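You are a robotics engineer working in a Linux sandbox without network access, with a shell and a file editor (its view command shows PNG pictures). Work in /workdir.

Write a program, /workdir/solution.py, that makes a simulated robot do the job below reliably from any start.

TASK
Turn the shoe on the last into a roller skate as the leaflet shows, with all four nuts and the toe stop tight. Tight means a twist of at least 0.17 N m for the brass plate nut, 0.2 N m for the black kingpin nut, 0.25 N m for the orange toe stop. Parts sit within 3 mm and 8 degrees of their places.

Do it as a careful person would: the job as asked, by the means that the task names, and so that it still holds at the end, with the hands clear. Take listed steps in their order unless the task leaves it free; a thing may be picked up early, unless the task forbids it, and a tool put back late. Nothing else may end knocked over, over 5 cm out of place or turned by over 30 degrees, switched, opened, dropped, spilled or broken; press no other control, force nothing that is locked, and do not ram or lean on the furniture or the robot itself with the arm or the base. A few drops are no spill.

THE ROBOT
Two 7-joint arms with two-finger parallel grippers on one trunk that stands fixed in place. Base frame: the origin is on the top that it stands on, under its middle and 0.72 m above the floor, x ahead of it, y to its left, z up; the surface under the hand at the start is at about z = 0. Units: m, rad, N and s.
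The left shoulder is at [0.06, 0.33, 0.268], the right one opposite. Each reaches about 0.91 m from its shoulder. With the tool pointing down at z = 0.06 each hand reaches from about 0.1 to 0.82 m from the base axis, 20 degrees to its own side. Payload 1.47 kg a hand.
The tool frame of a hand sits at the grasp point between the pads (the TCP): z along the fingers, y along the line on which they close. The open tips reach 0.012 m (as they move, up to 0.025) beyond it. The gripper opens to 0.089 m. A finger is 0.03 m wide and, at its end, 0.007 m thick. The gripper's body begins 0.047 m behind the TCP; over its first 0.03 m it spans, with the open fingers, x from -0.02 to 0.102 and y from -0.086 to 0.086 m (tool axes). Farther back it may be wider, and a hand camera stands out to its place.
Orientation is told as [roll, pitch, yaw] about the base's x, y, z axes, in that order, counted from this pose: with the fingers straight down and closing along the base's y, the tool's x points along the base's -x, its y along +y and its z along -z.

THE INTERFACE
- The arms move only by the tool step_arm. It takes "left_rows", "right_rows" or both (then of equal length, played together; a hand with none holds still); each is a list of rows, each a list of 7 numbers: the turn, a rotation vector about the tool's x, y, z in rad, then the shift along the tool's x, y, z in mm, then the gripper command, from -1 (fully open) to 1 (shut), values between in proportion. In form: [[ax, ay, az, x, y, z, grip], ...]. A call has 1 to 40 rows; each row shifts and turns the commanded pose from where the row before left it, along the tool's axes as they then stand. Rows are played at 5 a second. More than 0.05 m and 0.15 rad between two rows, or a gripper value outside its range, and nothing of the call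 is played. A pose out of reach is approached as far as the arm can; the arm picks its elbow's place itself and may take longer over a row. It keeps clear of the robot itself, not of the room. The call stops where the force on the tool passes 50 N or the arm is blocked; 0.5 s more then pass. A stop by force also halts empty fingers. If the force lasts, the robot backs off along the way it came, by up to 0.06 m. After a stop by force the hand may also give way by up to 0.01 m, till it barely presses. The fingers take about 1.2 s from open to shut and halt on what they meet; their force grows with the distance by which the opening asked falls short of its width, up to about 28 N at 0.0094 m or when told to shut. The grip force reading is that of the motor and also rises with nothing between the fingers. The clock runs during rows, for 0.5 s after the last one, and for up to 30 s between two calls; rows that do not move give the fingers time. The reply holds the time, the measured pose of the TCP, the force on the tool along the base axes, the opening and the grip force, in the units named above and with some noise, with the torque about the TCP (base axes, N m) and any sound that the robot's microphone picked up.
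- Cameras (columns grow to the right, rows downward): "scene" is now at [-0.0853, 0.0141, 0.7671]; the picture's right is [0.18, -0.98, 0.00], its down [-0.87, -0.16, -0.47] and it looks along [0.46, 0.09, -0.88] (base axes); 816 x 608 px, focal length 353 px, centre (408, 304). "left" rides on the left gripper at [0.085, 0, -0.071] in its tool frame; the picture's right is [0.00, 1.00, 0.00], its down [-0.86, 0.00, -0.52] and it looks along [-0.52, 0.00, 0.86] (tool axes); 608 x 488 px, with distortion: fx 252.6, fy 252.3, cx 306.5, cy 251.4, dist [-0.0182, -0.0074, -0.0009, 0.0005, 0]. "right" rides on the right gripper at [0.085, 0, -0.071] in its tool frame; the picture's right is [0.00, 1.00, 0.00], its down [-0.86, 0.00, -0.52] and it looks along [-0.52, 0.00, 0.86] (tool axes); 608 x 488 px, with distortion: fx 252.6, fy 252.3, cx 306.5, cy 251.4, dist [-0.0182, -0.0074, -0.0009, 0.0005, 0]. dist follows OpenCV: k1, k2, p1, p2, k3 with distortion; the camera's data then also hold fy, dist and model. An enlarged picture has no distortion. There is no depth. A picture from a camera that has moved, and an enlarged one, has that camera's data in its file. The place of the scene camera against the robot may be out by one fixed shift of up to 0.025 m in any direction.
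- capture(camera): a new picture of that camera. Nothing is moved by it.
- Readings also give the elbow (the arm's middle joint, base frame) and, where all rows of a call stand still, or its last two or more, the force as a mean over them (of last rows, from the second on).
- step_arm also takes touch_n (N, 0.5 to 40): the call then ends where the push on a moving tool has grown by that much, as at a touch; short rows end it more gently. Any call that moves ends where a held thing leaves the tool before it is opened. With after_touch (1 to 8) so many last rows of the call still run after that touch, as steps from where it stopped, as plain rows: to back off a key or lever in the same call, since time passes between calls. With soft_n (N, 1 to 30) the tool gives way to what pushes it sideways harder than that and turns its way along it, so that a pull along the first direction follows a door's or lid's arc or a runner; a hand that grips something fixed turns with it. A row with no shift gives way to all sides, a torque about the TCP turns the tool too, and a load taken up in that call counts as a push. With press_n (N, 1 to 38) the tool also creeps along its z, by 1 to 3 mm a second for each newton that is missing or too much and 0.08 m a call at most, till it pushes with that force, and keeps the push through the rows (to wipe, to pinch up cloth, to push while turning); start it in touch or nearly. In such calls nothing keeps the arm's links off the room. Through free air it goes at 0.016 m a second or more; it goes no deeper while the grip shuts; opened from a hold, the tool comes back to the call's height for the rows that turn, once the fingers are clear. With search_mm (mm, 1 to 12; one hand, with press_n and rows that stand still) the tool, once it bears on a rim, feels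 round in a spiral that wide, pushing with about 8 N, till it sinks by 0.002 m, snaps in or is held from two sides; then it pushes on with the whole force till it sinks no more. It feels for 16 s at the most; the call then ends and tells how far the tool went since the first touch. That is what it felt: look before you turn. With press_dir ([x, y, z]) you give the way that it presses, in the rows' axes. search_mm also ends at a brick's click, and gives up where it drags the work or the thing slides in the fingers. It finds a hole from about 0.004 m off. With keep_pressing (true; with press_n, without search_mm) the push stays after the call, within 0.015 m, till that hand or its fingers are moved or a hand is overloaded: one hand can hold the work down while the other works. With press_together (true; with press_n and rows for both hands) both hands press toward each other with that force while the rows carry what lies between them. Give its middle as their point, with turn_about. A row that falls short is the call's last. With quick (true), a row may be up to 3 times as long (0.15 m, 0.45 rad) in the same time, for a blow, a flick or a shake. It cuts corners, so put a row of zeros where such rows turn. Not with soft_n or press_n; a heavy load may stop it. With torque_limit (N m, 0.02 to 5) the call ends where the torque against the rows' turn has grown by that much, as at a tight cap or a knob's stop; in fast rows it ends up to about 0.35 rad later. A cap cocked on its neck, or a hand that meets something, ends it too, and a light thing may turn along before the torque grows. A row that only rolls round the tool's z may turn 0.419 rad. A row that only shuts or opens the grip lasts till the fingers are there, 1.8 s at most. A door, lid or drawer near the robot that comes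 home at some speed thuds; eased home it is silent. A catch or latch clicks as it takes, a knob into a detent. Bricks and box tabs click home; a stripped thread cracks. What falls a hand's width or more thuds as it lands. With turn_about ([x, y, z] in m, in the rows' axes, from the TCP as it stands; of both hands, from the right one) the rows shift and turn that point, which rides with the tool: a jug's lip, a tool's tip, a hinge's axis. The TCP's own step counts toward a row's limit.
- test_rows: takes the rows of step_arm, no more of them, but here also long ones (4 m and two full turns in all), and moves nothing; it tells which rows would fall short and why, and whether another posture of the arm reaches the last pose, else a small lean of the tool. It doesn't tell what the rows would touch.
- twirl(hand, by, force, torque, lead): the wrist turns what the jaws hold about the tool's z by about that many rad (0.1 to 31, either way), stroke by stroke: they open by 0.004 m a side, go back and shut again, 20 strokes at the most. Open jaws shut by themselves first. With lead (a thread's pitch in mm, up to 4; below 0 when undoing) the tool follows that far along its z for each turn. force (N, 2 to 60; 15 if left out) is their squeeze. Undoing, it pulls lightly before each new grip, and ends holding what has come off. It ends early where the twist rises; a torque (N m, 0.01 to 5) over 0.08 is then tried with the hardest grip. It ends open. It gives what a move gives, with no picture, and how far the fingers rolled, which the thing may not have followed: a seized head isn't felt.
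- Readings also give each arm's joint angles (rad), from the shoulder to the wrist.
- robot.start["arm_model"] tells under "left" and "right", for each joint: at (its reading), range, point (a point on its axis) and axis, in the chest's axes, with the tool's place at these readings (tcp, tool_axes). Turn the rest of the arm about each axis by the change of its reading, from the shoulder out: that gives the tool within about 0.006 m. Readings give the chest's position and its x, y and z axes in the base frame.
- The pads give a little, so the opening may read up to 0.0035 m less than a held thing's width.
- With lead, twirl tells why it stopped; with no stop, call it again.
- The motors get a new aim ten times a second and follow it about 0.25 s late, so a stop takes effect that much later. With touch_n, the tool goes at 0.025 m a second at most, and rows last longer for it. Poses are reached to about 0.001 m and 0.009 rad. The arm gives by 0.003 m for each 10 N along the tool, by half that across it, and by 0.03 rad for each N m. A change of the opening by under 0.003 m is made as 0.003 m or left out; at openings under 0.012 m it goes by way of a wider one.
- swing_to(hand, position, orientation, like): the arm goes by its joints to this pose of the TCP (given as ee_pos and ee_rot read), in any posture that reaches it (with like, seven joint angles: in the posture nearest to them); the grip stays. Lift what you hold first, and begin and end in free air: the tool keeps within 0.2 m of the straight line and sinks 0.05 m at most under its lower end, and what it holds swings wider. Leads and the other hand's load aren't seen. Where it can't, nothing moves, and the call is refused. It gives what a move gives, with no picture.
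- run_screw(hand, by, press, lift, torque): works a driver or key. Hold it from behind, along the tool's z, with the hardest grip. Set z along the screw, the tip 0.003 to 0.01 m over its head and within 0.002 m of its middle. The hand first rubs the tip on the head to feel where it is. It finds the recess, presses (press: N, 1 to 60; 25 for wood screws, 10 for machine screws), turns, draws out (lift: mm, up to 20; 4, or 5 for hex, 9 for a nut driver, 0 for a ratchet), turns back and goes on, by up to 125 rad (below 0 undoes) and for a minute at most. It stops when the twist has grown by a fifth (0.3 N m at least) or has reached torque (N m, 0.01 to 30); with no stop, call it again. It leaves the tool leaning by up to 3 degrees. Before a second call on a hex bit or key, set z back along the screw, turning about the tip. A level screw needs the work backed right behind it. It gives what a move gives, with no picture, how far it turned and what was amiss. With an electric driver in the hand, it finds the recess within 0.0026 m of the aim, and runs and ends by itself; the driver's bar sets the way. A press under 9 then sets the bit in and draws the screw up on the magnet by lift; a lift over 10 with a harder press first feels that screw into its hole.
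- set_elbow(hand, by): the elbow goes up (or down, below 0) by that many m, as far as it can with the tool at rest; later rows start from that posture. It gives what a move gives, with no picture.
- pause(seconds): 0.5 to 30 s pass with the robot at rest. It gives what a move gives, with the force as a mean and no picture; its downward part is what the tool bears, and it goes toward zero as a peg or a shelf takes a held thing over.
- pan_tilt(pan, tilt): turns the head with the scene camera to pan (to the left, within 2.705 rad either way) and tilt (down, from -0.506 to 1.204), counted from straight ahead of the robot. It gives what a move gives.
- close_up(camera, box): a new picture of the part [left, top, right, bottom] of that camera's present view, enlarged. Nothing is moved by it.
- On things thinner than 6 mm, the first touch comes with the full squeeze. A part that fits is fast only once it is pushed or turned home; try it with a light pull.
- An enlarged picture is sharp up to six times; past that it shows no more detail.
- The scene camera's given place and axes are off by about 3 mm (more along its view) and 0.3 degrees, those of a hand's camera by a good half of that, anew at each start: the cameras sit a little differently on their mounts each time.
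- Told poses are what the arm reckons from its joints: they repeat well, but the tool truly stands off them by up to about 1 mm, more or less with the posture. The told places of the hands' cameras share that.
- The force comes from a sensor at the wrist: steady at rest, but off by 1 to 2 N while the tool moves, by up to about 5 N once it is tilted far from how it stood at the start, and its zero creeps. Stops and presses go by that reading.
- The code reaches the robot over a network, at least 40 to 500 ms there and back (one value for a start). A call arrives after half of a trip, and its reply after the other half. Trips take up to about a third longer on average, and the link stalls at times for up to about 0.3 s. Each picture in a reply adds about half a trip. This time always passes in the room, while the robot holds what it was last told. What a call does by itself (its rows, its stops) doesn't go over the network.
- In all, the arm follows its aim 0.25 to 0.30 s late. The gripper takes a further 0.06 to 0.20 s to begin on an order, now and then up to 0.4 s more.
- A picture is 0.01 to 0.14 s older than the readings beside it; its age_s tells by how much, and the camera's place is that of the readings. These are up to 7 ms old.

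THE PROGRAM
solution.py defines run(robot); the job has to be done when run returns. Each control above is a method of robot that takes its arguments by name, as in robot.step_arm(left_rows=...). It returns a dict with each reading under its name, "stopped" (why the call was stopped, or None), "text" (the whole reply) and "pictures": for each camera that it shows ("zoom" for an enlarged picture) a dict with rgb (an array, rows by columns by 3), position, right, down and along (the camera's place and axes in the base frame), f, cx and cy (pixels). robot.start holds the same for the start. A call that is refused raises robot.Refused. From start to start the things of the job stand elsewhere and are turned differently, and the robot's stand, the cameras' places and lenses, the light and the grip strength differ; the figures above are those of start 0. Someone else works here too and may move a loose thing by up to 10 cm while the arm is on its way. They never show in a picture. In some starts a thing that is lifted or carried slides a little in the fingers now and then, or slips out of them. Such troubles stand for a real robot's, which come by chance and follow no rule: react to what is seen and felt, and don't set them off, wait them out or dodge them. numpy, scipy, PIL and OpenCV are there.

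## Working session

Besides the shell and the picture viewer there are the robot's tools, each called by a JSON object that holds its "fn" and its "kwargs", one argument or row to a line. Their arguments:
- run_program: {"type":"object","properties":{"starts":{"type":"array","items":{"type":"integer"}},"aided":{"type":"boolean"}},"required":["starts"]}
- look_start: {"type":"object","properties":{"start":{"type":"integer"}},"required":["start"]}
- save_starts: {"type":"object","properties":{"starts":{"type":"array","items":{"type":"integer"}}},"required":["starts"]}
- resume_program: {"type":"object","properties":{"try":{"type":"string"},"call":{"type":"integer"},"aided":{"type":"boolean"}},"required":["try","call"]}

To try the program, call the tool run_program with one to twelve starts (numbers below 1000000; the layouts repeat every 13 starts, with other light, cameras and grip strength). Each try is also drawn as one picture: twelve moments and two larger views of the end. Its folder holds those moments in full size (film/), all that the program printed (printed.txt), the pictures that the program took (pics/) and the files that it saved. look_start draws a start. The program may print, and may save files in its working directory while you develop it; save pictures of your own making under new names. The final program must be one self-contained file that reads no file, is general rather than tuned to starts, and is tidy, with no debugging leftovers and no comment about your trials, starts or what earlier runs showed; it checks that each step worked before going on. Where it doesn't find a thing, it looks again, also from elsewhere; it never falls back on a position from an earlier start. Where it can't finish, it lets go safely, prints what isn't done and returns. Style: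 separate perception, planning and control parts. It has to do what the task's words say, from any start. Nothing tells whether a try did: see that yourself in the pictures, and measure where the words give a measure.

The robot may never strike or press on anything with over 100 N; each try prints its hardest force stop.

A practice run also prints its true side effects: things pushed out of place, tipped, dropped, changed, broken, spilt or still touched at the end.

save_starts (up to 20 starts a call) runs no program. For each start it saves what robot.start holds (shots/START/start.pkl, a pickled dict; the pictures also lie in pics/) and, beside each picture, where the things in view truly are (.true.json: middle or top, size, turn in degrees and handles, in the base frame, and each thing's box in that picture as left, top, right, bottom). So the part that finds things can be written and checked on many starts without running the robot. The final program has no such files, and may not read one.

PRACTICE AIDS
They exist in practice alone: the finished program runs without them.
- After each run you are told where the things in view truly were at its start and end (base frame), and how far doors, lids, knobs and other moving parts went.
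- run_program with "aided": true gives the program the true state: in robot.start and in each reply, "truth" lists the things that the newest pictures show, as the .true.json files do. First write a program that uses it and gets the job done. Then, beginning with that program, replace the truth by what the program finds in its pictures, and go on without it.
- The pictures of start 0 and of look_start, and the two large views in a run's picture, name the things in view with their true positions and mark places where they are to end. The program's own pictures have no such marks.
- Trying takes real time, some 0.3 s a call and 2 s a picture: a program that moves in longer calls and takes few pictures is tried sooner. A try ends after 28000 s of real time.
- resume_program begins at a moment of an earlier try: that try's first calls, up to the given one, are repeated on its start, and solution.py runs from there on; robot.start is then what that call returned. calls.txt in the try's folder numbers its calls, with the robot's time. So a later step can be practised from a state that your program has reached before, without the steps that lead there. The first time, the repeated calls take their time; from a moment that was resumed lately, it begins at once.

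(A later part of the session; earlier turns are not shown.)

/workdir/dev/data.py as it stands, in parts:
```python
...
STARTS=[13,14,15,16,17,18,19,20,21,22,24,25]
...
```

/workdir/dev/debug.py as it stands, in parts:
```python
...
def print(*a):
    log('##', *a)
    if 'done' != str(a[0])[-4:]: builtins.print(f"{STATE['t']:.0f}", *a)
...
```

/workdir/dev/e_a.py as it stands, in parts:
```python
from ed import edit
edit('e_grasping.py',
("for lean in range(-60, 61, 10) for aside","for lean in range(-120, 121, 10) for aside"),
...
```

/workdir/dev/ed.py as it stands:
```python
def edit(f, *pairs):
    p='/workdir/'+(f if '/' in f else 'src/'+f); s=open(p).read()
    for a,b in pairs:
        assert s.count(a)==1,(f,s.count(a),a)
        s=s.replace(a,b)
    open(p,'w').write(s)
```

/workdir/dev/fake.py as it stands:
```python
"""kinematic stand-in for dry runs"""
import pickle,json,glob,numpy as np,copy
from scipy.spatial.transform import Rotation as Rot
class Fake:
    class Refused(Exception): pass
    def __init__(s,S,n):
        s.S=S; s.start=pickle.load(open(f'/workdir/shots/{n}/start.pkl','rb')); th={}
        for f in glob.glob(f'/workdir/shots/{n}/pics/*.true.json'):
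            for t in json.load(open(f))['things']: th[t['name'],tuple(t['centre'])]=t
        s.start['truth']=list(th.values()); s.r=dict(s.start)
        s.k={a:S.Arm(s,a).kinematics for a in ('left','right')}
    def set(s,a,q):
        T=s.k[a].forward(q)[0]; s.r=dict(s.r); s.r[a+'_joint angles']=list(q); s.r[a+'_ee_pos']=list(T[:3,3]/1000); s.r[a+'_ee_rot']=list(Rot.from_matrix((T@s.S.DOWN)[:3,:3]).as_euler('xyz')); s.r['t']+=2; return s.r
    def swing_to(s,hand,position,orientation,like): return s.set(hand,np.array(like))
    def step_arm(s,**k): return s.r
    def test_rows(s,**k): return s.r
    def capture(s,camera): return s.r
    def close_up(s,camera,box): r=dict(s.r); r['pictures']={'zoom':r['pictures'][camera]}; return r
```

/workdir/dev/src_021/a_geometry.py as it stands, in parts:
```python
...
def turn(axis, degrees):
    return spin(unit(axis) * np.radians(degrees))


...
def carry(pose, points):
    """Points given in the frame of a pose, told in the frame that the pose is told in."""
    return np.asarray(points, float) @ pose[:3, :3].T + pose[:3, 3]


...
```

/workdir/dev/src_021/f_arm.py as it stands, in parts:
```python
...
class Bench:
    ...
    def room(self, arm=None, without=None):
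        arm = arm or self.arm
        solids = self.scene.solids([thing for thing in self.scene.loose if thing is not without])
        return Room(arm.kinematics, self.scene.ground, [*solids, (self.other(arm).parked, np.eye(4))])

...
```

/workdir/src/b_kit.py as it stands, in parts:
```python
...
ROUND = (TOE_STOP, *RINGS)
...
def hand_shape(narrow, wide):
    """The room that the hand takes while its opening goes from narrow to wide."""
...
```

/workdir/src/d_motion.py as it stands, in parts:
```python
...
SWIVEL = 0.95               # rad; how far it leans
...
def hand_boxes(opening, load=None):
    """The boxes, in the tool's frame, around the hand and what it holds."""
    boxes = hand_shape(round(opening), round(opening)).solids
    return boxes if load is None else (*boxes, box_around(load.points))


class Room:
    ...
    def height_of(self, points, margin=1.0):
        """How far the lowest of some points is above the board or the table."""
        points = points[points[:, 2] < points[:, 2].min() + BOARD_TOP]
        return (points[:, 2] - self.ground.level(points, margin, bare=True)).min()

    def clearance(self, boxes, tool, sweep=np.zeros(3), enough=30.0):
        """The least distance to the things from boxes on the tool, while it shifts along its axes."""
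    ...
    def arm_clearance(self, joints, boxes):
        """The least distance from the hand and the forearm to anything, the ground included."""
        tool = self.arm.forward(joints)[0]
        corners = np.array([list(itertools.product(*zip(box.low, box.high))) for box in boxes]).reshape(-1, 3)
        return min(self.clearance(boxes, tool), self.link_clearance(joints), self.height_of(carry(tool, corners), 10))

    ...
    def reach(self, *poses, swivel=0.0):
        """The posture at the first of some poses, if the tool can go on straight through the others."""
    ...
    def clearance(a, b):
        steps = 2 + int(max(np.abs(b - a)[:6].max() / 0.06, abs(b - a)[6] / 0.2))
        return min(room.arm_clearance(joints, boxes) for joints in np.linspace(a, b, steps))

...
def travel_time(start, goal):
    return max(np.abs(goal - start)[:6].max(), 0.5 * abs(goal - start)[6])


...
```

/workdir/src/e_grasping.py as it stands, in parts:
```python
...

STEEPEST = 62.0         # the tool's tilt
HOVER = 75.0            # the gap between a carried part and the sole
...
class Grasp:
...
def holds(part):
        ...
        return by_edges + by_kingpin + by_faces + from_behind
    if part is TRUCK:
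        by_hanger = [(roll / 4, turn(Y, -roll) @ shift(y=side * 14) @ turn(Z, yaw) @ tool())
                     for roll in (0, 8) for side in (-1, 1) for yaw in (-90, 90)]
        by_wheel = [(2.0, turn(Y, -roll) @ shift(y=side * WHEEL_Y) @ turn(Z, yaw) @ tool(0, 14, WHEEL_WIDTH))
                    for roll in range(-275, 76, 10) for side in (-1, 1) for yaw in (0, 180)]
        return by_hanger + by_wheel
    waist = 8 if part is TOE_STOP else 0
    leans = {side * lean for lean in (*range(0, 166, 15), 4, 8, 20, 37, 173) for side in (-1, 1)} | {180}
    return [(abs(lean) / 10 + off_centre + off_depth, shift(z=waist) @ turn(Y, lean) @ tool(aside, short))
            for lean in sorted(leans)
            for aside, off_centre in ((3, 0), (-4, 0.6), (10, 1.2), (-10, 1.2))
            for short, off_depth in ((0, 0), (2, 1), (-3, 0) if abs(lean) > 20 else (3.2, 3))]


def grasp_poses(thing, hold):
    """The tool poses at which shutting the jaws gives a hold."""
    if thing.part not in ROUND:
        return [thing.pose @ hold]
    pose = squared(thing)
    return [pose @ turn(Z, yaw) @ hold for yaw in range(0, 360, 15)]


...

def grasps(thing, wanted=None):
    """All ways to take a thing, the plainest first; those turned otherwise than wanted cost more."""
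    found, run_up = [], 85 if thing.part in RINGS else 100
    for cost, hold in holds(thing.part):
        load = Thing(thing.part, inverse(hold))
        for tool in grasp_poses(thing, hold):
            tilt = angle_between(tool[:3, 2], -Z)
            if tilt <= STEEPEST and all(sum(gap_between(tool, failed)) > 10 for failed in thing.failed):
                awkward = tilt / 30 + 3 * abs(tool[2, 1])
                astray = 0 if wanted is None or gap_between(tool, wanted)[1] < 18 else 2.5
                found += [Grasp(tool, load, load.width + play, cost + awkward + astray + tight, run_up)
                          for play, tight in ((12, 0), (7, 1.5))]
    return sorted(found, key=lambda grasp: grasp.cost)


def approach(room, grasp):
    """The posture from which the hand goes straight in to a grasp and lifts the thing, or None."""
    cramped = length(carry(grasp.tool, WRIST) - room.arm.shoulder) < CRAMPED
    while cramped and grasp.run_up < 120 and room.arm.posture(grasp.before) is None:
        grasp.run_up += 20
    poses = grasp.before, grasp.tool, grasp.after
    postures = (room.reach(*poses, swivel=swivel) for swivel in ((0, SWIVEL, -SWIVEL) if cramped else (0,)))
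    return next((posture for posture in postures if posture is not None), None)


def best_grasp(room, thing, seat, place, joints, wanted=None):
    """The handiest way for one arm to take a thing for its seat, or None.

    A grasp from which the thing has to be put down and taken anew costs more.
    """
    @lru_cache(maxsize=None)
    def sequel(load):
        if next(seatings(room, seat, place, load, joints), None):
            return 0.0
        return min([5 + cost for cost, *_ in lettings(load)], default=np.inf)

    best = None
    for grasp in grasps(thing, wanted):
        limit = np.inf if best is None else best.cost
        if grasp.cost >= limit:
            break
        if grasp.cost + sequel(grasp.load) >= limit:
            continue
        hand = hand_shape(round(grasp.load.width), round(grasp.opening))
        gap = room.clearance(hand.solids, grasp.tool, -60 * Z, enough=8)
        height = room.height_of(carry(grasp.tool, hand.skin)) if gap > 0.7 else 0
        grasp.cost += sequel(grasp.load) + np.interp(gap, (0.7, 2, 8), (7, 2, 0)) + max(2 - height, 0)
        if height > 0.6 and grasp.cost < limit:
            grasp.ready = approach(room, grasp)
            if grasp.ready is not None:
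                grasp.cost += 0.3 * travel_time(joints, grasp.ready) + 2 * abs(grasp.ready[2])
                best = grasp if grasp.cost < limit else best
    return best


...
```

```bash
cd /workdir; cat src/f_arm.py src/g_looking.py
```

```text
# =================================================================================================
# Control: the arms
# =================================================================================================

class Arm:
    """Moves one arm and reads it, in mm and in poses."""

    def __init__(self, robot, side):
        self.robot, self.side, self.reply = robot, side, robot.start
        chest = shift(*(1000 * np.array(robot.start["chest position"])))
        chest[:3, :3] = np.array(robot.start["chest axes"]).T
        self.kinematics = Kinematics(robot.start["arm_model"][side], chest)
        self.parking, self.parked = parking(self.kinematics), parked_shape(self.kinematics)
        self.aim = self.tool                    # the commanded pose
        self.opening = self.width               # the commanded opening
        self.load = None                        # what it holds, in the tool's frame
        self.shoe = None                        # where the shoe stands by this arm's reckoning
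        self.camera_error = np.zeros(3)         # in the tool's frame
        self.tint = 1.0
        self.lens, self.lens_tool = Picture(robot.start["pictures"][side]), self.tool

    def read(self, name):
        return np.array(self.reply[f"{self.side}_{name}"], float)

    @property
    def tool(self):
        pose = shift(*(1000 * self.read("ee_pos")))
        pose[:3, :3] = Rotation.from_euler("xyz", self.read("ee_rot")).as_matrix()
        return pose @ DOWN

    @property
    def joints(self):
        return self.read("joint angles")

    @property
    def width(self):
        return 1000 * float(self.read("grip_width"))

    @property
    def roll(self):
        """The wrist's angle, counted the way that tightens."""
        return self.kinematics.sense * self.joints[6]

    def picture(self, screens=(), place=None, reach=None):
        """A picture of the hand's camera: all that it sees, or enlarged around a place."""
        if place is None:
            data = self.robot.capture(camera=self.side)["pictures"][self.side]
        else:
            corners = place + reach * np.r_[np.eye(3), -np.eye(3)]
            pixels = self.lens.project(carry(self.lens_tool @ inverse(self.tool), corners))
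            size = self.lens.size
            half = size / 2 * np.clip((np.ptp(pixels, axis=0) / size).max(), 0.17, 1)
            middle = np.clip((pixels.min(0) + pixels.max(0)) / 2, half, size - half)
            box = [int(value) for value in (*(middle - half), *(middle + half))]
            data = self.robot.close_up(camera=self.side, box=box)["pictures"]["zoom"]
        hand = hand_shape(round(self.width), round(self.width)), self.tool
        return Picture(data, self.tool[:3, :3] @ self.camera_error, self.tint, [hand, *screens])

    def check_load(self):
        if self.load is not None and self.width < self.load.width - 5:
            part, self.load = self.load.part, None
            raise Trouble(f"the {part.name} left the fingers")

    def row(self, change=np.eye(4)):
        grip = np.clip(1 - 2 * self.opening / WIDEST_OPENING, -1, 1)
        return [float(value) for value in (*rotation_vector(change), *change[:3, 3], grip)]

    def rows_to(self, goal, step=35.0, turning=0.13):
        """Rows for a straight move from the commanded pose."""
        vector = rotation_vector(inverse(self.aim) @ goal)
        count = max(1, int(np.ceil(max(gap_between(self.aim, goal)[0] / step, length(vector) / turning))))
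        poses = [moved_to(self.aim @ spin(share * vector), self.aim[:3, 3] + share * (goal - self.aim)[:3, 3])
                 for share in np.linspace(0, 1, count + 1)]
        return [self.row(inverse(a) @ b) for a, b in zip(poses, poses[1:])]

    def play(self, rows, **options):
        """Plays rows and returns why they were stopped, or None."""
        for first in range(0, len(rows), 40):
            batch = rows[first:first + 40]
            self.reply = self.robot.step_arm(**{f"{self.side}_rows": batch}, **options)
            for row in batch:
                self.aim = self.aim @ shift(*row[3:6]) @ spin(row[:3])
            if self.reply["stopped"] or "press_n" in options:
                self.aim = self.tool
            self.check_load()
            if self.reply["stopped"]:
                return self.reply["stopped"]
        return None

    def move(self, goal, step=35.0, **options):
        return self.play(self.rows_to(goal, step), **options)

    def can_reach(self, goal):
        return "fall short" not in self.robot.test_rows(**{f"{self.side}_rows": self.rows_to(goal)})["text"]

    def settle(self, goal, within=0.7):
        """Moves to a pose and takes out what the arm's friction leaves of the way."""
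        stopped = self.move(goal, 10, touch_n=7)
        for _ in range(3):
            error = (goal - self.tool)[:3, 3]
            if stopped or length(np.cross(error, goal[:3, 2])) < within:
                break
            stopped = self.move(shift(*(0.7 * error)) @ self.aim, touch_n=7)
        return stopped

    def grip(self, opening):
        if abs(opening - self.opening) > 0.5:
            self.opening = opening
            self.play([self.row()])

    def let_go(self, play=RELEASE):
        load, self.load = self.load, None
        self.grip(load.width + play)

    def swing(self, joints):
        """Goes to a posture by the joints; False if the robot will not, or takes another one."""
        goal = self.kinematics.forward(joints)[0]
        orientation = Rotation.from_matrix((goal @ DOWN)[:3, :3]).as_euler("xyz")
        try:
            self.reply = self.robot.swing_to(hand=self.side, position=(place_of(goal) / 1000).tolist(),
                                             orientation=orientation.tolist(), like=joints.tolist())
        except self.robot.Refused:
            self.kinematics.refused.append(joints)
            return False
        self.aim = self.tool if self.reply["stopped"] else goal
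        self.check_load()
        if self.reply["stopped"]:
            raise Trouble(f"the {self.side} arm was stopped on its way")
        if np.abs(self.joints - joints).max() > 0.7:
            self.move(shift(z=max(TRAVEL_HEIGHT + 100 - self.aim[2, 3], 0)) @ self.aim, 25)
            return False
        return True

    def go(self, room, posture):
        """Goes to a posture by a clear route; False if there is none that the robot will take."""
        for refusals in range(3):
            ways = routes(room, self.joints, posture, hand_boxes(self.width, self.load))
            route = next(itertools.islice(ways, refusals, None), None)
            if route is None:
                return self.climb(room) and self.go(room, posture)
            if all(self.swing(via) for via in route):
                return True
        return False

    def climb(self, room):
        """Lifts a low hand straight up by a stretch; False if it is high already or the way is not clear."""
        poses = [shift(z=z) @ self.aim for z in (20, 40, 60, 80)]
        clear = all(room.clearance(hand_boxes(self.width, self.load), pose) > 4 for pose in poses)
        return clear and poses[-1][2, 3] < TRAVEL_HEIGHT and self.can_reach(poses[-1]) and not self.move(poses[-1], 20)


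class Bench:
    """The two arms, of which one works while the other stands aside, and the scene before them."""

    def __init__(self, robot):
        self.robot = robot
        self.arms = [Arm(robot, side) for side in ("left", "right")]
        self.arm = None
        self.scene = Scene(find_shoe(robot), [arm.kinematics.shoulder for arm in self.arms])
        self.dismissed = []                 # places that looked like a part and were none
        self.vain_searches = 0

    def room(self, arm=None, without=None):
        arm = arm or self.arm
        solids = self.scene.solids([thing for thing in self.scene.loose if thing is not without])
        return Room(arm.kinematics, self.scene.ground, [*solids, (self.other(arm).parked, np.eye(4))])

    def park(self, arm):
        if travel_time(arm.joints, arm.parking) > 0.2 and not arm.go(self.room(arm), arm.parking):
            raise Trouble(f"the {arm.side} arm finds no way out")

    def use(self, arm):
        if arm is not self.arm:
            self.park(self.other(arm))
            self.arm = arm
            self.scene.shoe = self.scene.shoe if arm.shoe is None else arm.shoe

    def other(self, arm):
        return self.arms[arm is self.arms[0]]

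    def arm_for(self, place):
        return min(self.arms, key=lambda arm: abs(place[1] - arm.kinematics.shoulder[1]) - 150 * (arm is self.arm))

    def view(self, target, height):
        """Brings the camera above a target; False if it cannot get there."""
        room, arm = self.room(), self.arm
        postures = viewpoints(room, arm.joints, target, height, hand_boxes(arm.width, arm.load))
        return any(arm.go(room, posture) for posture in itertools.islice(postures, 8))

    def close_up(self, place, part):
        """An enlarged picture of a part at a place."""
        large = [thing for thing in self.scene.loose if thing.part in LARGE and length(thing.place - place) > 25]
        return self.arm.picture(self.scene.solids(large), place, part.size + 22)


# =================================================================================================
# Control: looking
# =================================================================================================

TABLE_MIDDLE = np.array([300.0, 0.0, 0.0])
SEATED = 2.5                # a part that is less high above its seat counts as on it


def find_shoe(robot):
    """The shoe's rough pose, from the first pictures or else by turning the head."""
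    def pictures():
        yield from (robot.start["pictures"][camera] for camera in ("left", "right", "scene"))
        for pan, tilt in itertools.product((0.0, 0.5, -0.5), (1.15, 0.85)):
            robot.pan_tilt(pan=pan, tilt=tilt)
            yield robot.capture(camera="scene")["pictures"]["scene"]

    for data in pictures():
        fit = find_sole(Picture(data), TABLE_MIDDLE, 220)
        if fit.quality > 0.6:
            return fit.pose
    raise Trouble("the shoe is not to be seen")


def views_around(bench, tool, yaws):
    """Takes the tool to a pose in the skate's frame, turned by each of some yaws; yields at each."""
    arm, room = bench.arm, bench.room()
    postures = [room.reach(bench.scene.skate @ tool @ turn(Z, yaw) @ DOWN) for yaw in yaws]
    postures = sorted((posture for posture in postures if posture is not None), key=lambda posture: posture[6])
    if postures and abs(postures[-1][6] - arm.joints[6]) < abs(postures[0][6] - arm.joints[6]):
        postures.reverse()
    yield from (posture for posture in postures if arm.go(room, posture))


def measure_shoe(bench, arm):
    """Finds the studs from four sides, which also tells how the camera sits on the hand."""
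    scene = bench.scene
    bench.use(arm)
    for first_yaw in (0, 30, 60):
        if not bench.view(place_of(scene.shoe), 240 + first_yaw):
            continue
        arm.tint = 1.0
        picture = arm.picture(scene.solids([]))
        tint = board_tint(picture, scene.ground)
        arm.tint = 1.0 if tint is None else tint
        picture.screens = picture.screens[:1]
        sole = find_sole(picture, place_of(scene.shoe), 45)
        if sole.quality > 0.5 and bench.other(arm).shoe is None:
            scene.shoe = sole.pose
        sightings = []
        for _ in views_around(bench, shift(z=75), range(first_yaw, 360, 90)):
            studs = find_studs(arm.picture([], carry(scene.shoe, 9 * Z), 40), scene.shoe)
            if studs.quality > 0.45:
                sightings.append((arm.tool, studs.pose))
        if len(sightings) >= 3:
            shoe, camera_error, disagreement = calibrate(sightings)
            if disagreement < 1.3:
                scene.shoe = arm.shoe = shoe
                arm.camera_error = camera_error
                return
    raise Trouble(f"the {arm.side} camera does not make out the studs")


def measure_plate(bench):
    """Finds the plate on the sole: its holes have play, and the shoe can creep over the board."""
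    scene = bench.scene
    for yaws, reach in (((90, 270), 0), ((60, 240), 20), ((120, 300), 60)):
        others = [(seat.part.shape, scene.place_for(seat)) for seat in scene.fitted[1:]]
        pictures = [bench.arm.picture(others) for _ in views_around(bench, shift(22, 0, 110 + reach), yaws)]
        start = scene.skate
        if reach and pictures:
            poses = [start @ turn(Z, yaw) for yaw in np.arange(-reach / 2, reach / 2 + 1, 2)]
            start = search_shape(PLATE.shape, poses, pictures[-1], reach, 1.2)[0].pose
        fit = fit_shape(PLATE.shape, start, pictures, (2.5, 2.5, 0.5, 0.3, 0.3, 2), 2.5)
        if fit.quality > 0.4:
            plate = inverse(scene.shoe) @ fit.pose
            scene.plate = shift(*plate[:2, 3]) @ turn(Z, heading_of(plate))
            return
    raise Trouble("the plate is not to be seen on the sole")


def inspect(bench, parts, rough, earlier=(), before=None):
    """Takes an enlarged picture of a place; returns which of some parts lies there, and the picture."""
    picture = bench.close_up(place_of(rough), max(parts, key=lambda part: part.size))
    return identify(parts, rough, [*earlier, picture], bench.scene.ground, before), picture


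def recheck(bench, thing, earlier=()):
    """Takes an enlarged picture of a loose thing, corrects or forgets it, and returns the picture."""
    scene = bench.scene
    parts = [part for part in RINGS if scene.wanted(part)] if thing.part in RINGS else [thing.part]
    found, picture = inspect(bench, parts, thing.rough, earlier, thing.pose if thing.part in LARGE else None)
    if found is not None and found.part is thing.part:
        thing.correct(found)
    else:
        scene.loose.remove(thing)
        if found is not None:
            scene.add(found)
    return picture


def look_round(bench, least=0.11, thorough=False):
    """Takes a picture and brings what is known of the loose parts in it up to date.

    A thorough look takes in the sole as well, and trusts no earlier sighting.
    """
    scene = bench.scene
    picture = bench.arm.picture(scene.solids([]))
    on_sole, on_ground = sole_view(picture, scene.ground), ground_view(picture, scene.ground)

    def plain(place, radius, itself=None):
        points = place + radius * np.array([X, Y, -X, -Y])
        large = [(thing.part.shape, thing.pose) for thing in scene.loose if thing.part in LARGE and thing is not itself]
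        return in_range(picture, place) and (picture.shows(points) & ~screened(points, picture.eye, large)).all()

    def matches(thing, rough):
        return length(picture.onto_level(thing.place, rough[2, 3]) - place_of(rough)) < 8 + thing.part.size / 4

    for kinds in (*([part] for part in LARGE), RINGS):
        parts = [part for part in kinds if scene.wanted(part)]
        if not parts:
            continue
        views = (on_sole, on_ground) if thorough or PLATE in parts else (on_ground,)
        hints = [rough for view in views
                 for rough in (find_spots(view, least) if kinds is RINGS else find_patches(parts[0], view))]
        for thing in list(scene.loose):
            if thing in scene.loose and thing.part in parts and plain(thing.place, 0.6 * thing.part.size, thing):
                if thorough or not any(matches(thing, rough) for rough in hints):
                    recheck(bench, thing)
        for rough in hints:
            place = place_of(rough)
            known = any(matches(thing, rough) for thing in scene.loose if thing.part in parts)
            if not known and plain(place, 4) and all(length(place - other) > 9 for other in bench.dismissed):
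                found, _ = inspect(bench, parts, rough)
                if found is not None:
                    scene.add(found)
                if found not in scene.loose:
                    bench.dismissed.append(place)
    if scene.wanted(PLATE) and all(thing.quality < SURELY for thing in scene.lying(PLATE)):
        leaning = find_leaning_plate(picture, on_ground)
        if leaning is not None:
            scene.add(leaning)
    return picture


def search(bench, parts):
    """Looks over the board, then over the sole and the table too, till all of some parts are found."""
    scene = bench.scene
    for margin, height, least in ((0, 330, 0.11), (100, 260, 0.07), (60, 200, 0.04)):
        bench.dismissed = []
        xs, ys = (spaced(low - margin, high + margin, 30) for low, high in (BOARD_X, BOARD_Y))
        on_sole = [(x, y, 9) for x in spaced(-120, 150, 20) for y in (-32, 32) if margin or parts == [PLATE]]
        unseen = carry(scene.shoe, [(x, y, FLOOR + 9) for x in xs for y in ys] + on_sole)
        unseen = unseen[~SHOE.holds(carry(inverse(scene.shoe), unseen)) & ~scene.trunk.holds(unseen)]
        for _ in range(18):
            if not any(scene.missing(part) for part in parts):
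                return
            if len(unseen):
                crowd = (length(unseen[:, None] - unseen) < 0.4 * height).sum(1)
                handy = [1 if bench.arm_for(place) is bench.arm else 0.2 for place in unseen]
                target = unseen[np.argmax(crowd * handy / (300 + length(unseen - place_of(bench.arm.tool))))]
                bench.use(bench.arm_for(target))
                if bench.view(target, height):
                    picture = look_round(bench, least, thorough=margin > 0)
                    seen = in_range(picture, unseen) & picture.shows(unseen)
                    unseen = unseen[~(seen & (np.abs(unseen[:, 2] - target[2]) < 50))]
                unseen = unseen[length(unseen - target) > 45]


def examine(bench, thing, earlier=()):
    """Makes sure of a loose thing by an enlarged picture, and returns the picture."""
    picture = recheck(bench, thing, earlier) if thing in bench.scene.loose else None
    if thing not in bench.scene.loose:
        raise Trouble(f"the {thing.part.name} is no longer where it was seen")
    return picture


def look_at_load(bench):
    arm = bench.arm
    picture = arm.picture([], carry(arm.tool, arm.load.place), arm.load.part.size + 14)
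    arm.load = find_in_hand(arm.load, arm.tool, picture)


def look_at_pin(bench, seat):
    """The best sighting of the part on its pin, and how far above its seat that is."""
    place = bench.scene.place_for(seat)
    tip = shift(z=seat.entry - 5) @ place
    seen, height = Thing(seat.part, place, 0.0), 0.0
    at_hand = [None] if length((place_of(bench.arm.tool) - place_of(place))[:2]) < 30 else []
    for _ in itertools.chain(at_hand, views_around(bench, shift(seat.pose[0, 3], 0, 125), (0, 180))):
        found = find_on_pin(seat, place, bench.close_up(place_of(place) + seat.entry / 3 * Z, seat.part))
        if max(found.quality, seen.quality) < FAINTLY and seat.part in ROUND:
            cocked = find_on_tip(seat.part, tip, bench.close_up(place_of(tip), seat.part))
            found = cocked if cocked.quality > PLAINLY else found
        if found.quality > seen.quality:
            seen, height = found, found.place[2] - place[2, 3]
        if height < SEATED and seen.quality > PLAINLY:
            break
    return seen, height
```

```bash
cd /workdir/dev; cat > e1.py <<'EOF'
from ed import edit
edit('e_grasping.py',
('STEEPEST = 62.0 ','STEEPEST = 65.0 '),
('''    leans = {side * lean for lean in (*range(0, 166, 15), 4, 8, 20, 37, 173) for side in (-1, 1)} | {180}
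''','''    leans = {side * lean for lean in (*range(0, 166, 15), 4, 8, 20, 37, 52, 64, 173) for side in (-1, 1)} | {180}
'''),
('''            for short, off_depth in ((0, 0), (2, 1), (-3, 0) if abs(lean) > 20 else (3.2, 3))]
''','''            for short, off_depth in ((0, 0), (2, 1), (3.2, 3), (-3, 0)) if short >= 0 or abs(lean) > 20]
'''),
('''def grasp_poses(thing, hold):''','''def grasp_poses(thing, hold, yaws):'''),
('''    return [pose @ turn(Z, yaw) @ hold for yaw in range(0, 360, 15)]
''','''    return [pose @ turn(Z, yaw) @ hold for yaw in yaws]
'''),
('''def grasps(thing, wanted=None):''','''def grasps(thing, wanted, yaws):'''),
('''grasp_poses(thing, hold):
            tilt''','''grasp_poses(thing, hold, yaws):
            tilt'''),
('''    postures = (room.reach(*poses, swivel=swivel) for swivel in ((0, SWIVEL, -SWIVEL) if cramped else (0,)))
    return next((posture for posture in postures if posture is not None), None)
''','''    for swivel in (0, SWIVEL, -SWIVEL) if cramped else (0,):
        posture = room.reach(*poses, swivel=swivel)
        if posture is not None and room.arm_clearance(posture, hand_boxes(grasp.opening)) > 5:
            return posture
    return None
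'''),
('''    best = None
    for grasp in grasps(thing, wanted):
        limit = np.inf if best is None else best.cost
        if grasp.cost >= limit:
            break
        if grasp.cost + sequel(grasp.load) >= limit:
            continue
        hand = hand_shape(round(grasp.load.width), round(grasp.opening))
        gap = room.clearance(hand.solids, grasp.tool, -60 * Z, enough=8)
        height = room.height_of(carry(grasp.tool, hand.skin)) if gap > 0.7 else 0
        grasp.cost += sequel(grasp.load) + np.interp(gap, (0.7, 2, 8), (7, 2, 0)) + max(2 - height, 0)
        if height > 0.6 and grasp.cost < limit:
            grasp.ready = approach(room, grasp)
            if grasp.ready is not None:
                grasp.cost += 0.3 * travel_time(joints, grasp.ready) + 2 * abs(grasp.ready[2])
                best = grasp if grasp.cost < limit else best
    return best
''','''    def best_among(yaws):
        best = None
        for grasp in grasps(thing, wanted, yaws):
            limit = np.inf if best is None else best.cost
            if grasp.cost >= limit:
                break
            if grasp.cost + sequel(grasp.load) >= limit:
                continue
            hand = hand_shape(round(grasp.load.width), round(grasp.opening))
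            gap = room.clearance(hand.solids, grasp.tool, -60 * Z, enough=8)
            height = room.height_of(carry(grasp.tool, hand.skin)) if gap > 0.7 else 0
            grasp.cost += sequel(grasp.load) + np.interp(gap, (0.7, 2, 8), (7, 2, 0)) + max(2 - height, 0)
            if height > 0.6 and grasp.cost < limit:
                grasp.ready = approach(room, grasp)
                if grasp.ready is not None:
                    grasp.cost += 0.3 * travel_time(joints, grasp.ready) + 2 * abs(grasp.ready[2])
                    best = grasp if grasp.cost < limit else best
        return best

    best = best_among(range(0, 360, 15))
    return best_among(range(0, 360, 5)) if best is None and thing.part in ROUND else best
'''))
EOF
python3 e1.py; cd ..; grep -n "grasps(\|grasp_poses(" src/*.py dev/*.py | grep -v "^dev/e1" | head -20; cat dev/debug.py | head -80; ls dev/x_*; dev/build.sh; cd dev; export OMP_NUM_THREADS=1; time python3 t_n4.py
```

```text
src/e_grasping.py:69:def grasp_poses(thing, hold, yaws):
src/e_grasping.py:148:def grasps(thing, wanted, yaws):
src/e_grasping.py:153:        for tool in grasp_poses(thing, hold, yaws):
src/e_grasping.py:189:        for grasp in grasps(thing, wanted, yaws):
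dev/t_why.py:9:    for g in S.grasps(th):


# ---------------------------------------------------------------- DEV ONLY
import builtins, time, traceback
np.set_printoptions(precision=1, suppress=True, linewidth=200)
LOG = open('log.txt', 'w'); STATE = dict(t=0, n=0, truth=[], bench=None)
def log(*a): builtins.print(f"[{STATE['n']} {STATE['t']:.0f}]", *a, file=LOG, flush=True)
def print(*a):
    log('##', *a)
    if 'done' != str(a[0])[-4:]: builtins.print(f"{STATE['t']:.0f}", *a)
TRUE_NAMES = {'brass nut':'brass plate nut','red cushion':'red truck cushion','white cushion':'white truck cushion','retainer':'cushion retainer','black nut':'black kingpin nut','green spacer':'green toe spacer','toe stop':'orange toe stop','truck':'skate truck','plate':'blue skate plate'}
def true_of(part, pose):
    c = carry(pose, (22.5, 0, 28.5) if part is PLATE else (5, 0, 0) if part is TRUCK else (0, 0, 0))
    ts = [t for t in STATE['truth'] if t['name'] == TRUE_NAMES[part.name]]
    if not ts: return ''
    t = min(ts, key=lambda t: length(1000 * np.array(t['centre']) - c))
    return f"ERR {c - 1000 * np.array(t['centre'])} true tilt {t['tilt']} yaw {t['yaw']}"
def brief(th): return 'None' if th is None else f"{th.part.name} {th.place} tilt {tilt_of(th.pose):.0f} hd {heading_of(th.pose):.0f} q {th.quality:.2f} {true_of(th.part, th.pose)}"
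class Proxy:
    def __init__(s, r): s.r = r; s.start = r.start; s.Refused = r.Refused
    def __getattr__(s, name):
        f = getattr(s.r, name)
        def call(**k):
            STATE['n'] += 1
            if STATE['t'] > STATE.get('limit', 2700): raise TimeoutError('dev time limit')
            try: r = f(**k)
            except s.Refused as e: log('  .', name, 'REFUSED', str(e)[:200]); raise
            if r.get('truth'): STATE['truth'] = r['truth']
            if 't' in r and r['t'] is not None: STATE['t'] = float(r['t'])
            if name in ('step_arm', 'swing_to'):
                side = k.get('hand') or ('left' if 'left_rows' in k else 'right')
                o = {a: (np.round(b, 2) if a != 'press_dir' else '') for a, b in k.items() if a in ('touch_n', 'press_n', 'torque_limit')}
                extra = [l[:170] for l in r['text'].split('\n') if not l.startswith(('left', 'right', 't:', 'chest', 'head', 'stopped', 'truth')) and l.strip()]
                log('  .', name[:5], side[0], len(k.get(side + '_rows', [])), ' '.join(f'{a[:3]}{b}' for a, b in o.items()), 1000 * np.array(r[side + '_ee_pos']), np.degrees(r[side + '_ee_rot']).round(), 'F', np.array(r[side + '_ft_force']), 'Tz', r[side + '_wrist_torque'][2], 'w', round(1000 * r[side + '_grip_width'], 1), 'j7', round(r[side + '_joint angles'][6], 2), (r['stopped'] or '')[:90].replace('stopped in row', 'STOP').replace('the force on the tool changed by as much as was asked', 'touch'), *extra)
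            elif name == 'test_rows':
                if 'every row is in reach' not in r['text']: log('  . test', r['text'][:250])
            else: log('  .', name, k.get('box', ''))
            return r
        return call
def spy(name, show):
    f = globals()[name]
    def g(*a, **k):
        t = time.process_time(); r = f(*a, **k); log(name, show(r, *a), f'cpu {time.process_time() - t:.1f}'); return r
    globals()[name] = g
def rel(a, b):
    d = inverse(a) @ b; return f"{d[:3, 3]} {np.degrees(rotation_vector(d))}"
spy('identify', lambda r, parts, rough, pics, g, *b: f"{len(parts)} at {place_of(rough)} x{len(pics)} -> {brief(r)}")
spy('find_sole', lambda r, *a: f"{place_of(r.pose)} {heading_of(r.pose):.1f} q {r.quality:.2f}")
spy('find_studs', lambda r, *a: f"{place_of(r.pose)} {heading_of(r.pose):.1f} q {r.quality:.2f}")
spy('calibrate', lambda r, *a: f"{place_of(r[0])} {heading_of(r[0]):.2f} cam {r[1]} dis {r[2]:.2f}")
spy('find_in_hand', lambda r, load, tool, p: f"{r.part.name} was {load.place} now {r.place} change {rel(load.pose, r.pose)} q {r.quality:.2f} {true_of(r.part, tool @ r.pose)}")
spy('find_on_pin', lambda r, seat, place, p: f"{seat.name} {rel(place, r.pose)} q {r.quality:.2f} {true_of(r.part, r.pose)}")
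spy('find_on_tip', lambda r, part, tip, p: f"{rel(tip, r.pose)} q {r.quality:.2f} {true_of(r.part, r.pose)}")
spy('best_grasp', lambda r, room, th, *a: f"{'L' if room.arm.shoulder[1] > 0 else 'R'} {th.part.name} " + ('None' if r is None else f"c {r.cost:.1f} at {place_of(r.tool)} tilt {tilt_of(r.tool @ DOWN):.0f} lean {tilt_of(inverse(r.load.pose) @ DOWN):.0f} held {r.load.place} op {r.opening:.0f}"))
spy('measure_plate', lambda r, b: f"{place_of(b.scene.plate)} {heading_of(b.scene.plate):.2f}")
spy('search', lambda r, b, parts: f"{len(b.scene.loose)} known; missing {[p.name for p in (*LARGE, *RINGS) if b.scene.missing(p)]}")
spy('lower', lambda r, arm, seat, tool: f"{seat.name} off {place_of(arm.tool) - place_of(tool)}")
spy('look_at_pin', lambda r, b, seat: f'{seat.name} h {r[1]:.1f} q {r[0].quality:.2f}')
_run = run
def run(robot):
    try: _run(Proxy(robot))
    except Exception: log(traceback.format_exc()); builtins.print(traceback.format_exc()[-160:])
    builtins.print('end', STATE['t'], 'cpu', round(time.process_time()))
dev/x_drop.py
dev/x_drop2.py
dev/x_drop3.py
dev/x_probe.py
dev/x_rake.py
dev/x_short.py
2218 solution.py
/458_zoom.png [180.3 225.5 185.8] (array([229.7, 168.4,  17. ]), 0, np.float64(0.92))
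    (np.float64(22.385469398252948), array([-0.6, -0.2,  0. ,  3. ,  0.8,  1.3, -2.9]), [1, 2, 2, 3, 4], np.float64(30.0)) 12
/474_zoom.png [101.9 216.  315. ] (array([227.7, 168.1,  17. ]), 0, np.float64(0.51))
    (np.float64(23.552710795867593), array([-0.5,  0.1,  0. ,  2.8,  0.8,  1.3, -2.9]), [1, 2, 2, 3, 4], np.float64(30.0)) 7
/488_zoom.png [100.6 216.8 315.3] (array([227.7, 168.3,  17. ]), 0, np.float64(0.54))
    (np.float64(23.498323391047087), array([-0.5,  0.1,  0. ,  2.8,  0.8,  1.3, -2.9]), [1, 2, 2, 3, 4], np.float64(30.0)) 7
/549_zoom.png [170.5 -67.  278.5] None
/625_zoom.png [ 90.8 128.2 278.2] (array([228.8, 168.2,  17. ]), 0, np.float64(0.44))
    (np.float64(23.025706775993157), array([-1.5, -0.3,  0.9,  3. ,  1. ,  1.4, -3. ]), [1, 2, 2, 3, 4], np.float64(30.0)) 7
/858_zoom.png [147.6 228.4 219.1] (array([227. , 169.5,  17. ]), 0, np.float64(0.79))
    (np.float64(22.290390484789068), array([-0.5,  0.1,  0. ,  2.8,  0.8,  1.3, -2.9]), [1, 2, 2, 3, 4], np.float64(30.0)) 6
/870_zoom.png [204.7 302.3 315.4] (array([227.7, 169.5,  17. ]), 0, np.float64(0.79))
/890_zoom.png [102.  216.4 315.6] (array([228.1, 168.1,  17. ]), 0, np.float64(0.55))
/947_zoom.png [170.  -67.5 278.1] None
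1011_zoom.png [ 90.  128.7 278.8] (array([229., 168.,  17.]), 0, np.float64(0.6))
1060_zoom.png [156.7 172.3 218.1] (array([229.5, 168.5,  17. ]), 0, np.float64(0.81))
1251_zoom.png [251.4 302.8 315.3] (array([227.9, 169.4,  17. ]), 0, np.float64(0.77))
1265_zoom.png [251.8 303.3 314.9] (array([227.9, 169.8,  17. ]), 0, np.float64(0.84))
1302_zoom.png [120.3 157.8 278.6] (array([229.3, 167.9,  17. ]), 0, np.float64(0.72))
1329_zoom.png [283.8 -19.9 418.7] None
1392_zoom.png [133.4 177.9 547.5] (array([228.5, 168.3,  18.9]), 10, np.float64(0.81))
1636_zoom.png [253.  302.8 317.3] (array([228. , 169.6,  17. ]), 0, np.float64(0.84))
real	0m55.442s
user	0m54.688s
sys	0m0.396s
```

```bash
cd /workdir; cat dev/x_rake.py | head -40; echo ------; cat dev/x_drop3.py; echo -----; cat dev/x_short.py; sed -n 70,86p runs/021_start93/calls.txt | cut -c1-150; echo; sed -n 440,460p runs/021_start95/calls.txt | cut -c1-120; cat runs/021_start95/printed.txt | head -30
```

```text
# DEV ONLY: does a ring follow a fingertip that presses on it?
def _run(robot):
    bench = Bench(robot); arm = bench.arms[0]; bench.use(arm); scene = bench.scene
    scene.shoe = shift(267, 34, 151) @ turn(Z, 90)
    def truth(name, near):
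        robot.capture(camera='scene'); a = STATE['truth']; robot.capture(camera='left')
        t = min((t for t in a + STATE['truth'] if t['name'] == name), key=lambda t: length(1000 * np.array(t['centre']) - near))
        return 1000 * np.array(t['centre']), t['tilt']
    things = [(t['name'], 1000 * np.array(t['centre'])) for t in robot.start['truth'] if t['name'] in ('brass plate nut', 'red truck cushion', 'white truck cushion', 'black kingpin nut') and t['tilt'] < 3]
    things = [t for i, t in enumerate(things) if all(length(t[1] - u[1]) > 1 for u in things[:i])]
    log('##', things)
    parts = {v: k for k, v in TRUE_NAMES.items()}; parts = {TRUE_NAMES[p.name]: p for p in RINGS}
    scene.loose = [Thing(parts[n], shift(*c)) for n, c in things]
    arm.grip(0); hand = hand_shape(0, 0)
    plans = itertools.cycle([(0, 0), (60, 90), (20, 0), (50, 0), (68, 90), (40, 90)])
    for thing, (name, c) in list(zip(scene.loose, things)) * 1:
        tilt, roll = next(plans); room = bench.room(arm, thing); done = False
        for heading in range(0, 360, 20):
            R = turn(Z, heading) @ turn(Y, -tilt) @ DOWN @ turn(Z, roll)
            R = R if R[2, 0] >= -1e-6 else R @ turn(Z, 180)
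            tips = carry(R, hand.skin[hand.skin[:, 2] > 15]); low = tips[tips[:, 2] < tips[:, 2].min() + 0.3].mean(0)
            way = -(turn(Z, heading)[:3, 0])
            tool = shift(*(thing.place + 6 * Z - 3 * way - low)) @ R; end = shift(*(35 * way)) @ tool
            if min(room.clearance(hand.solids, p) for p in (tool, end)) < 12 or room.height_of(carry(tool, hand.skin)) < 2: continue
            if not scene.ground.over(BOARD, thing.place + 45 * way) or length((room.points - thing.place - 35 * way)[:, :2]).min() < 25: continue
            posture = room.reach(shift(z=50) @ tool, tool, end)
            if posture is None or not arm.go(room, posture): continue
            arm.move(shift(z=6) @ tool, 10); s = arm.move(shift(z=-4) @ tool, 2, touch_n=3); z = arm.tool[2, 3] - tool[2, 3]
            s2 = arm.move(shift(*(35 * way)) @ arm.aim, 3, press_n=5, press_dir=(-arm.tool[2, :3]).tolist()); z2 = arm.tool[2, 3] - tool[2, 3]
            arm.move(shift(z=50) @ arm.aim, 10)
            c2, t2 = truth(name, c + 20 * way)
            print(name, tilt, roll, 'touch', bool(s), round(z, 1), round(z2, 1), s2, 'moved', round((c2 - c) @ way, 1), 'aside', round(length(np.cross(c2 - c, way)), 1), 'tilt', t2)
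            thing.pose = shift(*c2); done = True; break
        if not done: print(name, tilt, roll, 'no plan')
------


# DEV ONLY: forced drops near the skate, in the first steps or in the later ones; nuts believed upside down
DROP = dict(rng=None, done=Counter(), flipped=set(), count=0)
def rng_of(bench):
    if DROP['rng'] is None:
        DROP['rng'] = np.random.default_rng(int(abs(np.sum(bench.robot.start['pictures']['scene']['rgb'], dtype=np.int64)) % 100000))
        DROP['early'] = DROP['rng'].random() < 0.33
        STATE['limit'] = 1700 if DROP['early'] else 2500
        if DROP['early']: del LEAFLET[5:]
        log('## MODE', 'early' if DROP['early'] else 'late')
    return DROP['rng']
_bring_over = bring_over
def bring_over(bench, seat):
    arm, rng = bench.arm, rng_of(bench)
    room = bench.room()
    first = next(seatings(room, seat, bench.scene.place_for(seat), arm.load, arm.joints), None)
    chances = {PLATE: 0.9, BRASS: 0.3, RED: 0.7} if DROP['early'] else {TRUCK: 0.6, WHITE: 0.25, RETAINER: 0.25, BLACK: 0.4, GREEN: 0.4, TOE_STOP: 0.6}
    if first is not None:
        DROP['done'][seat] += 1
        route = next(routes(room, arm.joints, first[1], hand_boxes(arm.width, arm.load)), None)
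        if DROP['done'][seat] == 1 and DROP['count'] < 4 and rng.random() < chances.get(seat.part, 0) and route is not None:
            DROP['count'] += 1
            u = len(route) - 1 + rng.uniform(0.45, 1.05); k = int(u)
            for via in route[:k]: arm.swing(via)
            if k < len(route): arm.swing(arm.joints + (u - k) * (route[k] - arm.joints))
            load, arm.load = arm.load, None
            log('## FORCED DROP', seat.name, place_of(arm.tool @ load.pose))
            arm.grip(load.width + 14); arm.grip(0); arm.load = load
            arm.check_load(); log('## (it stayed)')
    return _bring_over(bench, seat)
_get_ready = get_ready
def get_ready(bench, thing, seat):
    rng = rng_of(bench)
    if thing.part is (BRASS if DROP['early'] else BLACK) and thing.part not in DROP['flipped']:
        DROP['flipped'].add(thing.part)
        if rng.random() < (0.7 if DROP['early'] else 0.3): thing.pose = thing.pose @ turn(X, 180); log('## BELIEF FLIPPED'); DROP['done'][seat] += 1; DROP['count'] += 1
    return _get_ready(bench, thing, seat)
-----
del LEAFLET[1:]
70 104.2 s swing_to
71 104.4 s close_up
72 109.0 s test_rows
73 110.3 s step_arm
74 112.2 s step_arm
75 113.9 s step_arm
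76 115.8 s step_arm
77 117.1 s step_arm
78 118.3 s step_arm
79 120.7 s swing_to
80 122.0 s swing_to
81 122.1 s close_up
82 127.3 s swing_to
83 127.4 s close_up
84 130.2 s swing_to
85 130.3 s capture
86 131.0 s close_up

440 1005.2 s close_up
441 1006.2 s close_up
442 1009.0 s swing_to
443 1009.3 s capture
444 1010.2 s close_up
445 1013.2 s swing_to
446 1013.5 s capture
447 1016.8 s swing_to
448 1017.2 s capture
449 1018.1 s close_up
450 1022.5 s swing_to
451 1025.4 s swing_to
452 1025.7 s capture
453 1029.2 s swing_to
454 1029.5 s capture
455 1033.5 s swing_to
456 1033.9 s capture
457 1034.8 s close_up
458 1038.8 s swing_to
459 1041.2 s swing_to
460 1041.6 s capture
plate: the plate left the fingers
plate: done
brass nut at the heel: done
brass nut at the toe: done
red cushion at the heel: done
red cushion at the toe: done
truck at the heel: done
truck at the toe: done
white cushion at the heel: done
white cushion at the toe: the jaws did not get the white cushion
white cushion at the toe: the white cushion is no longer where it was seen
white cushion at the toe: there is no way to take the white cushion
white cushion at the toe: there is no way to take the white cushion
white cushion at the toe: there is no way to take the white cushion
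white cushion at the toe: there is no way to take the white cushion
white cushion at the toe: there is no way to take the white cushion
white cushion at the toe: there is no way to take the white cushion
white cushion at the toe: there is no way to take the white cushion
Stopped: the white cushion at the toe could not be fitted.
Not done: white cushion at the toe, retainer at the heel, retainer at the toe, black nut at the heel, black nut at the toe, green spacer, toe stop.
```

```bash
cd /workdir/dev; export OMP_NUM_THREADS=1; (time python3 t_plan.py 0 1 2 3 4 5 6 > /tmp/p1.txt 2>&1 &  python3 t_plan.py 7 8 9 10 11 12 > /tmp/p2.txt 2>&1; wait); cat /tmp/p1.txt /tmp/p2.txt | cut -c1-200 | tail -70
```

```text
Traceback (most recent call last):
  File "/workdir/dev/t_plan.py", line 19, in <module>
    sc=S.Scene(shoe_of(n),[a.kinematics.shoulder for a in arms]); sc.loose=[S.Thing(getattr(S,k),T,q) for k,T,q in P[n]]
                                                                                                                   ~^^^
KeyError: 0
Traceback (most recent call last):
  File "/workdir/dev/t_plan.py", line 19, in <module>
    sc=S.Scene(shoe_of(n),[a.kinematics.shoulder for a in arms]); sc.loose=[S.Thing(getattr(S,k),T,q) for k,T,q in P[n]]
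                                                                                                                   ~^^^
KeyError: 7
real	0m0.445s
user	0m0.374s
sys	0m0.064s
```

```bash
cd /workdir; ls runs | tail -30; grep -n "STARTS" dev/data.py; cd dev;  export OMP_NUM_THREADS=1; python3 -c "
from data import *
print(STARTS)"
```

```text
019_start73
019_start74
019_start75
019_start76
020_start77
020_start78
020_start79
020_start80
020_start81
020_start82
020_start83
020_start84
020_start85
020_start86
020_start87
020_start88
021_start100
021_start89
021_start90
021_start91
021_start92
021_start93
021_start94
021_start95
021_start96
021_start97
021_start98
021_start99
022_start10
022_start3
10:STARTS=[13,14,15,16,17,18,19,20,21,22,24,25]
[13, 14, 15, 16, 17, 18, 19, 20, 21, 22, 24, 25]
```

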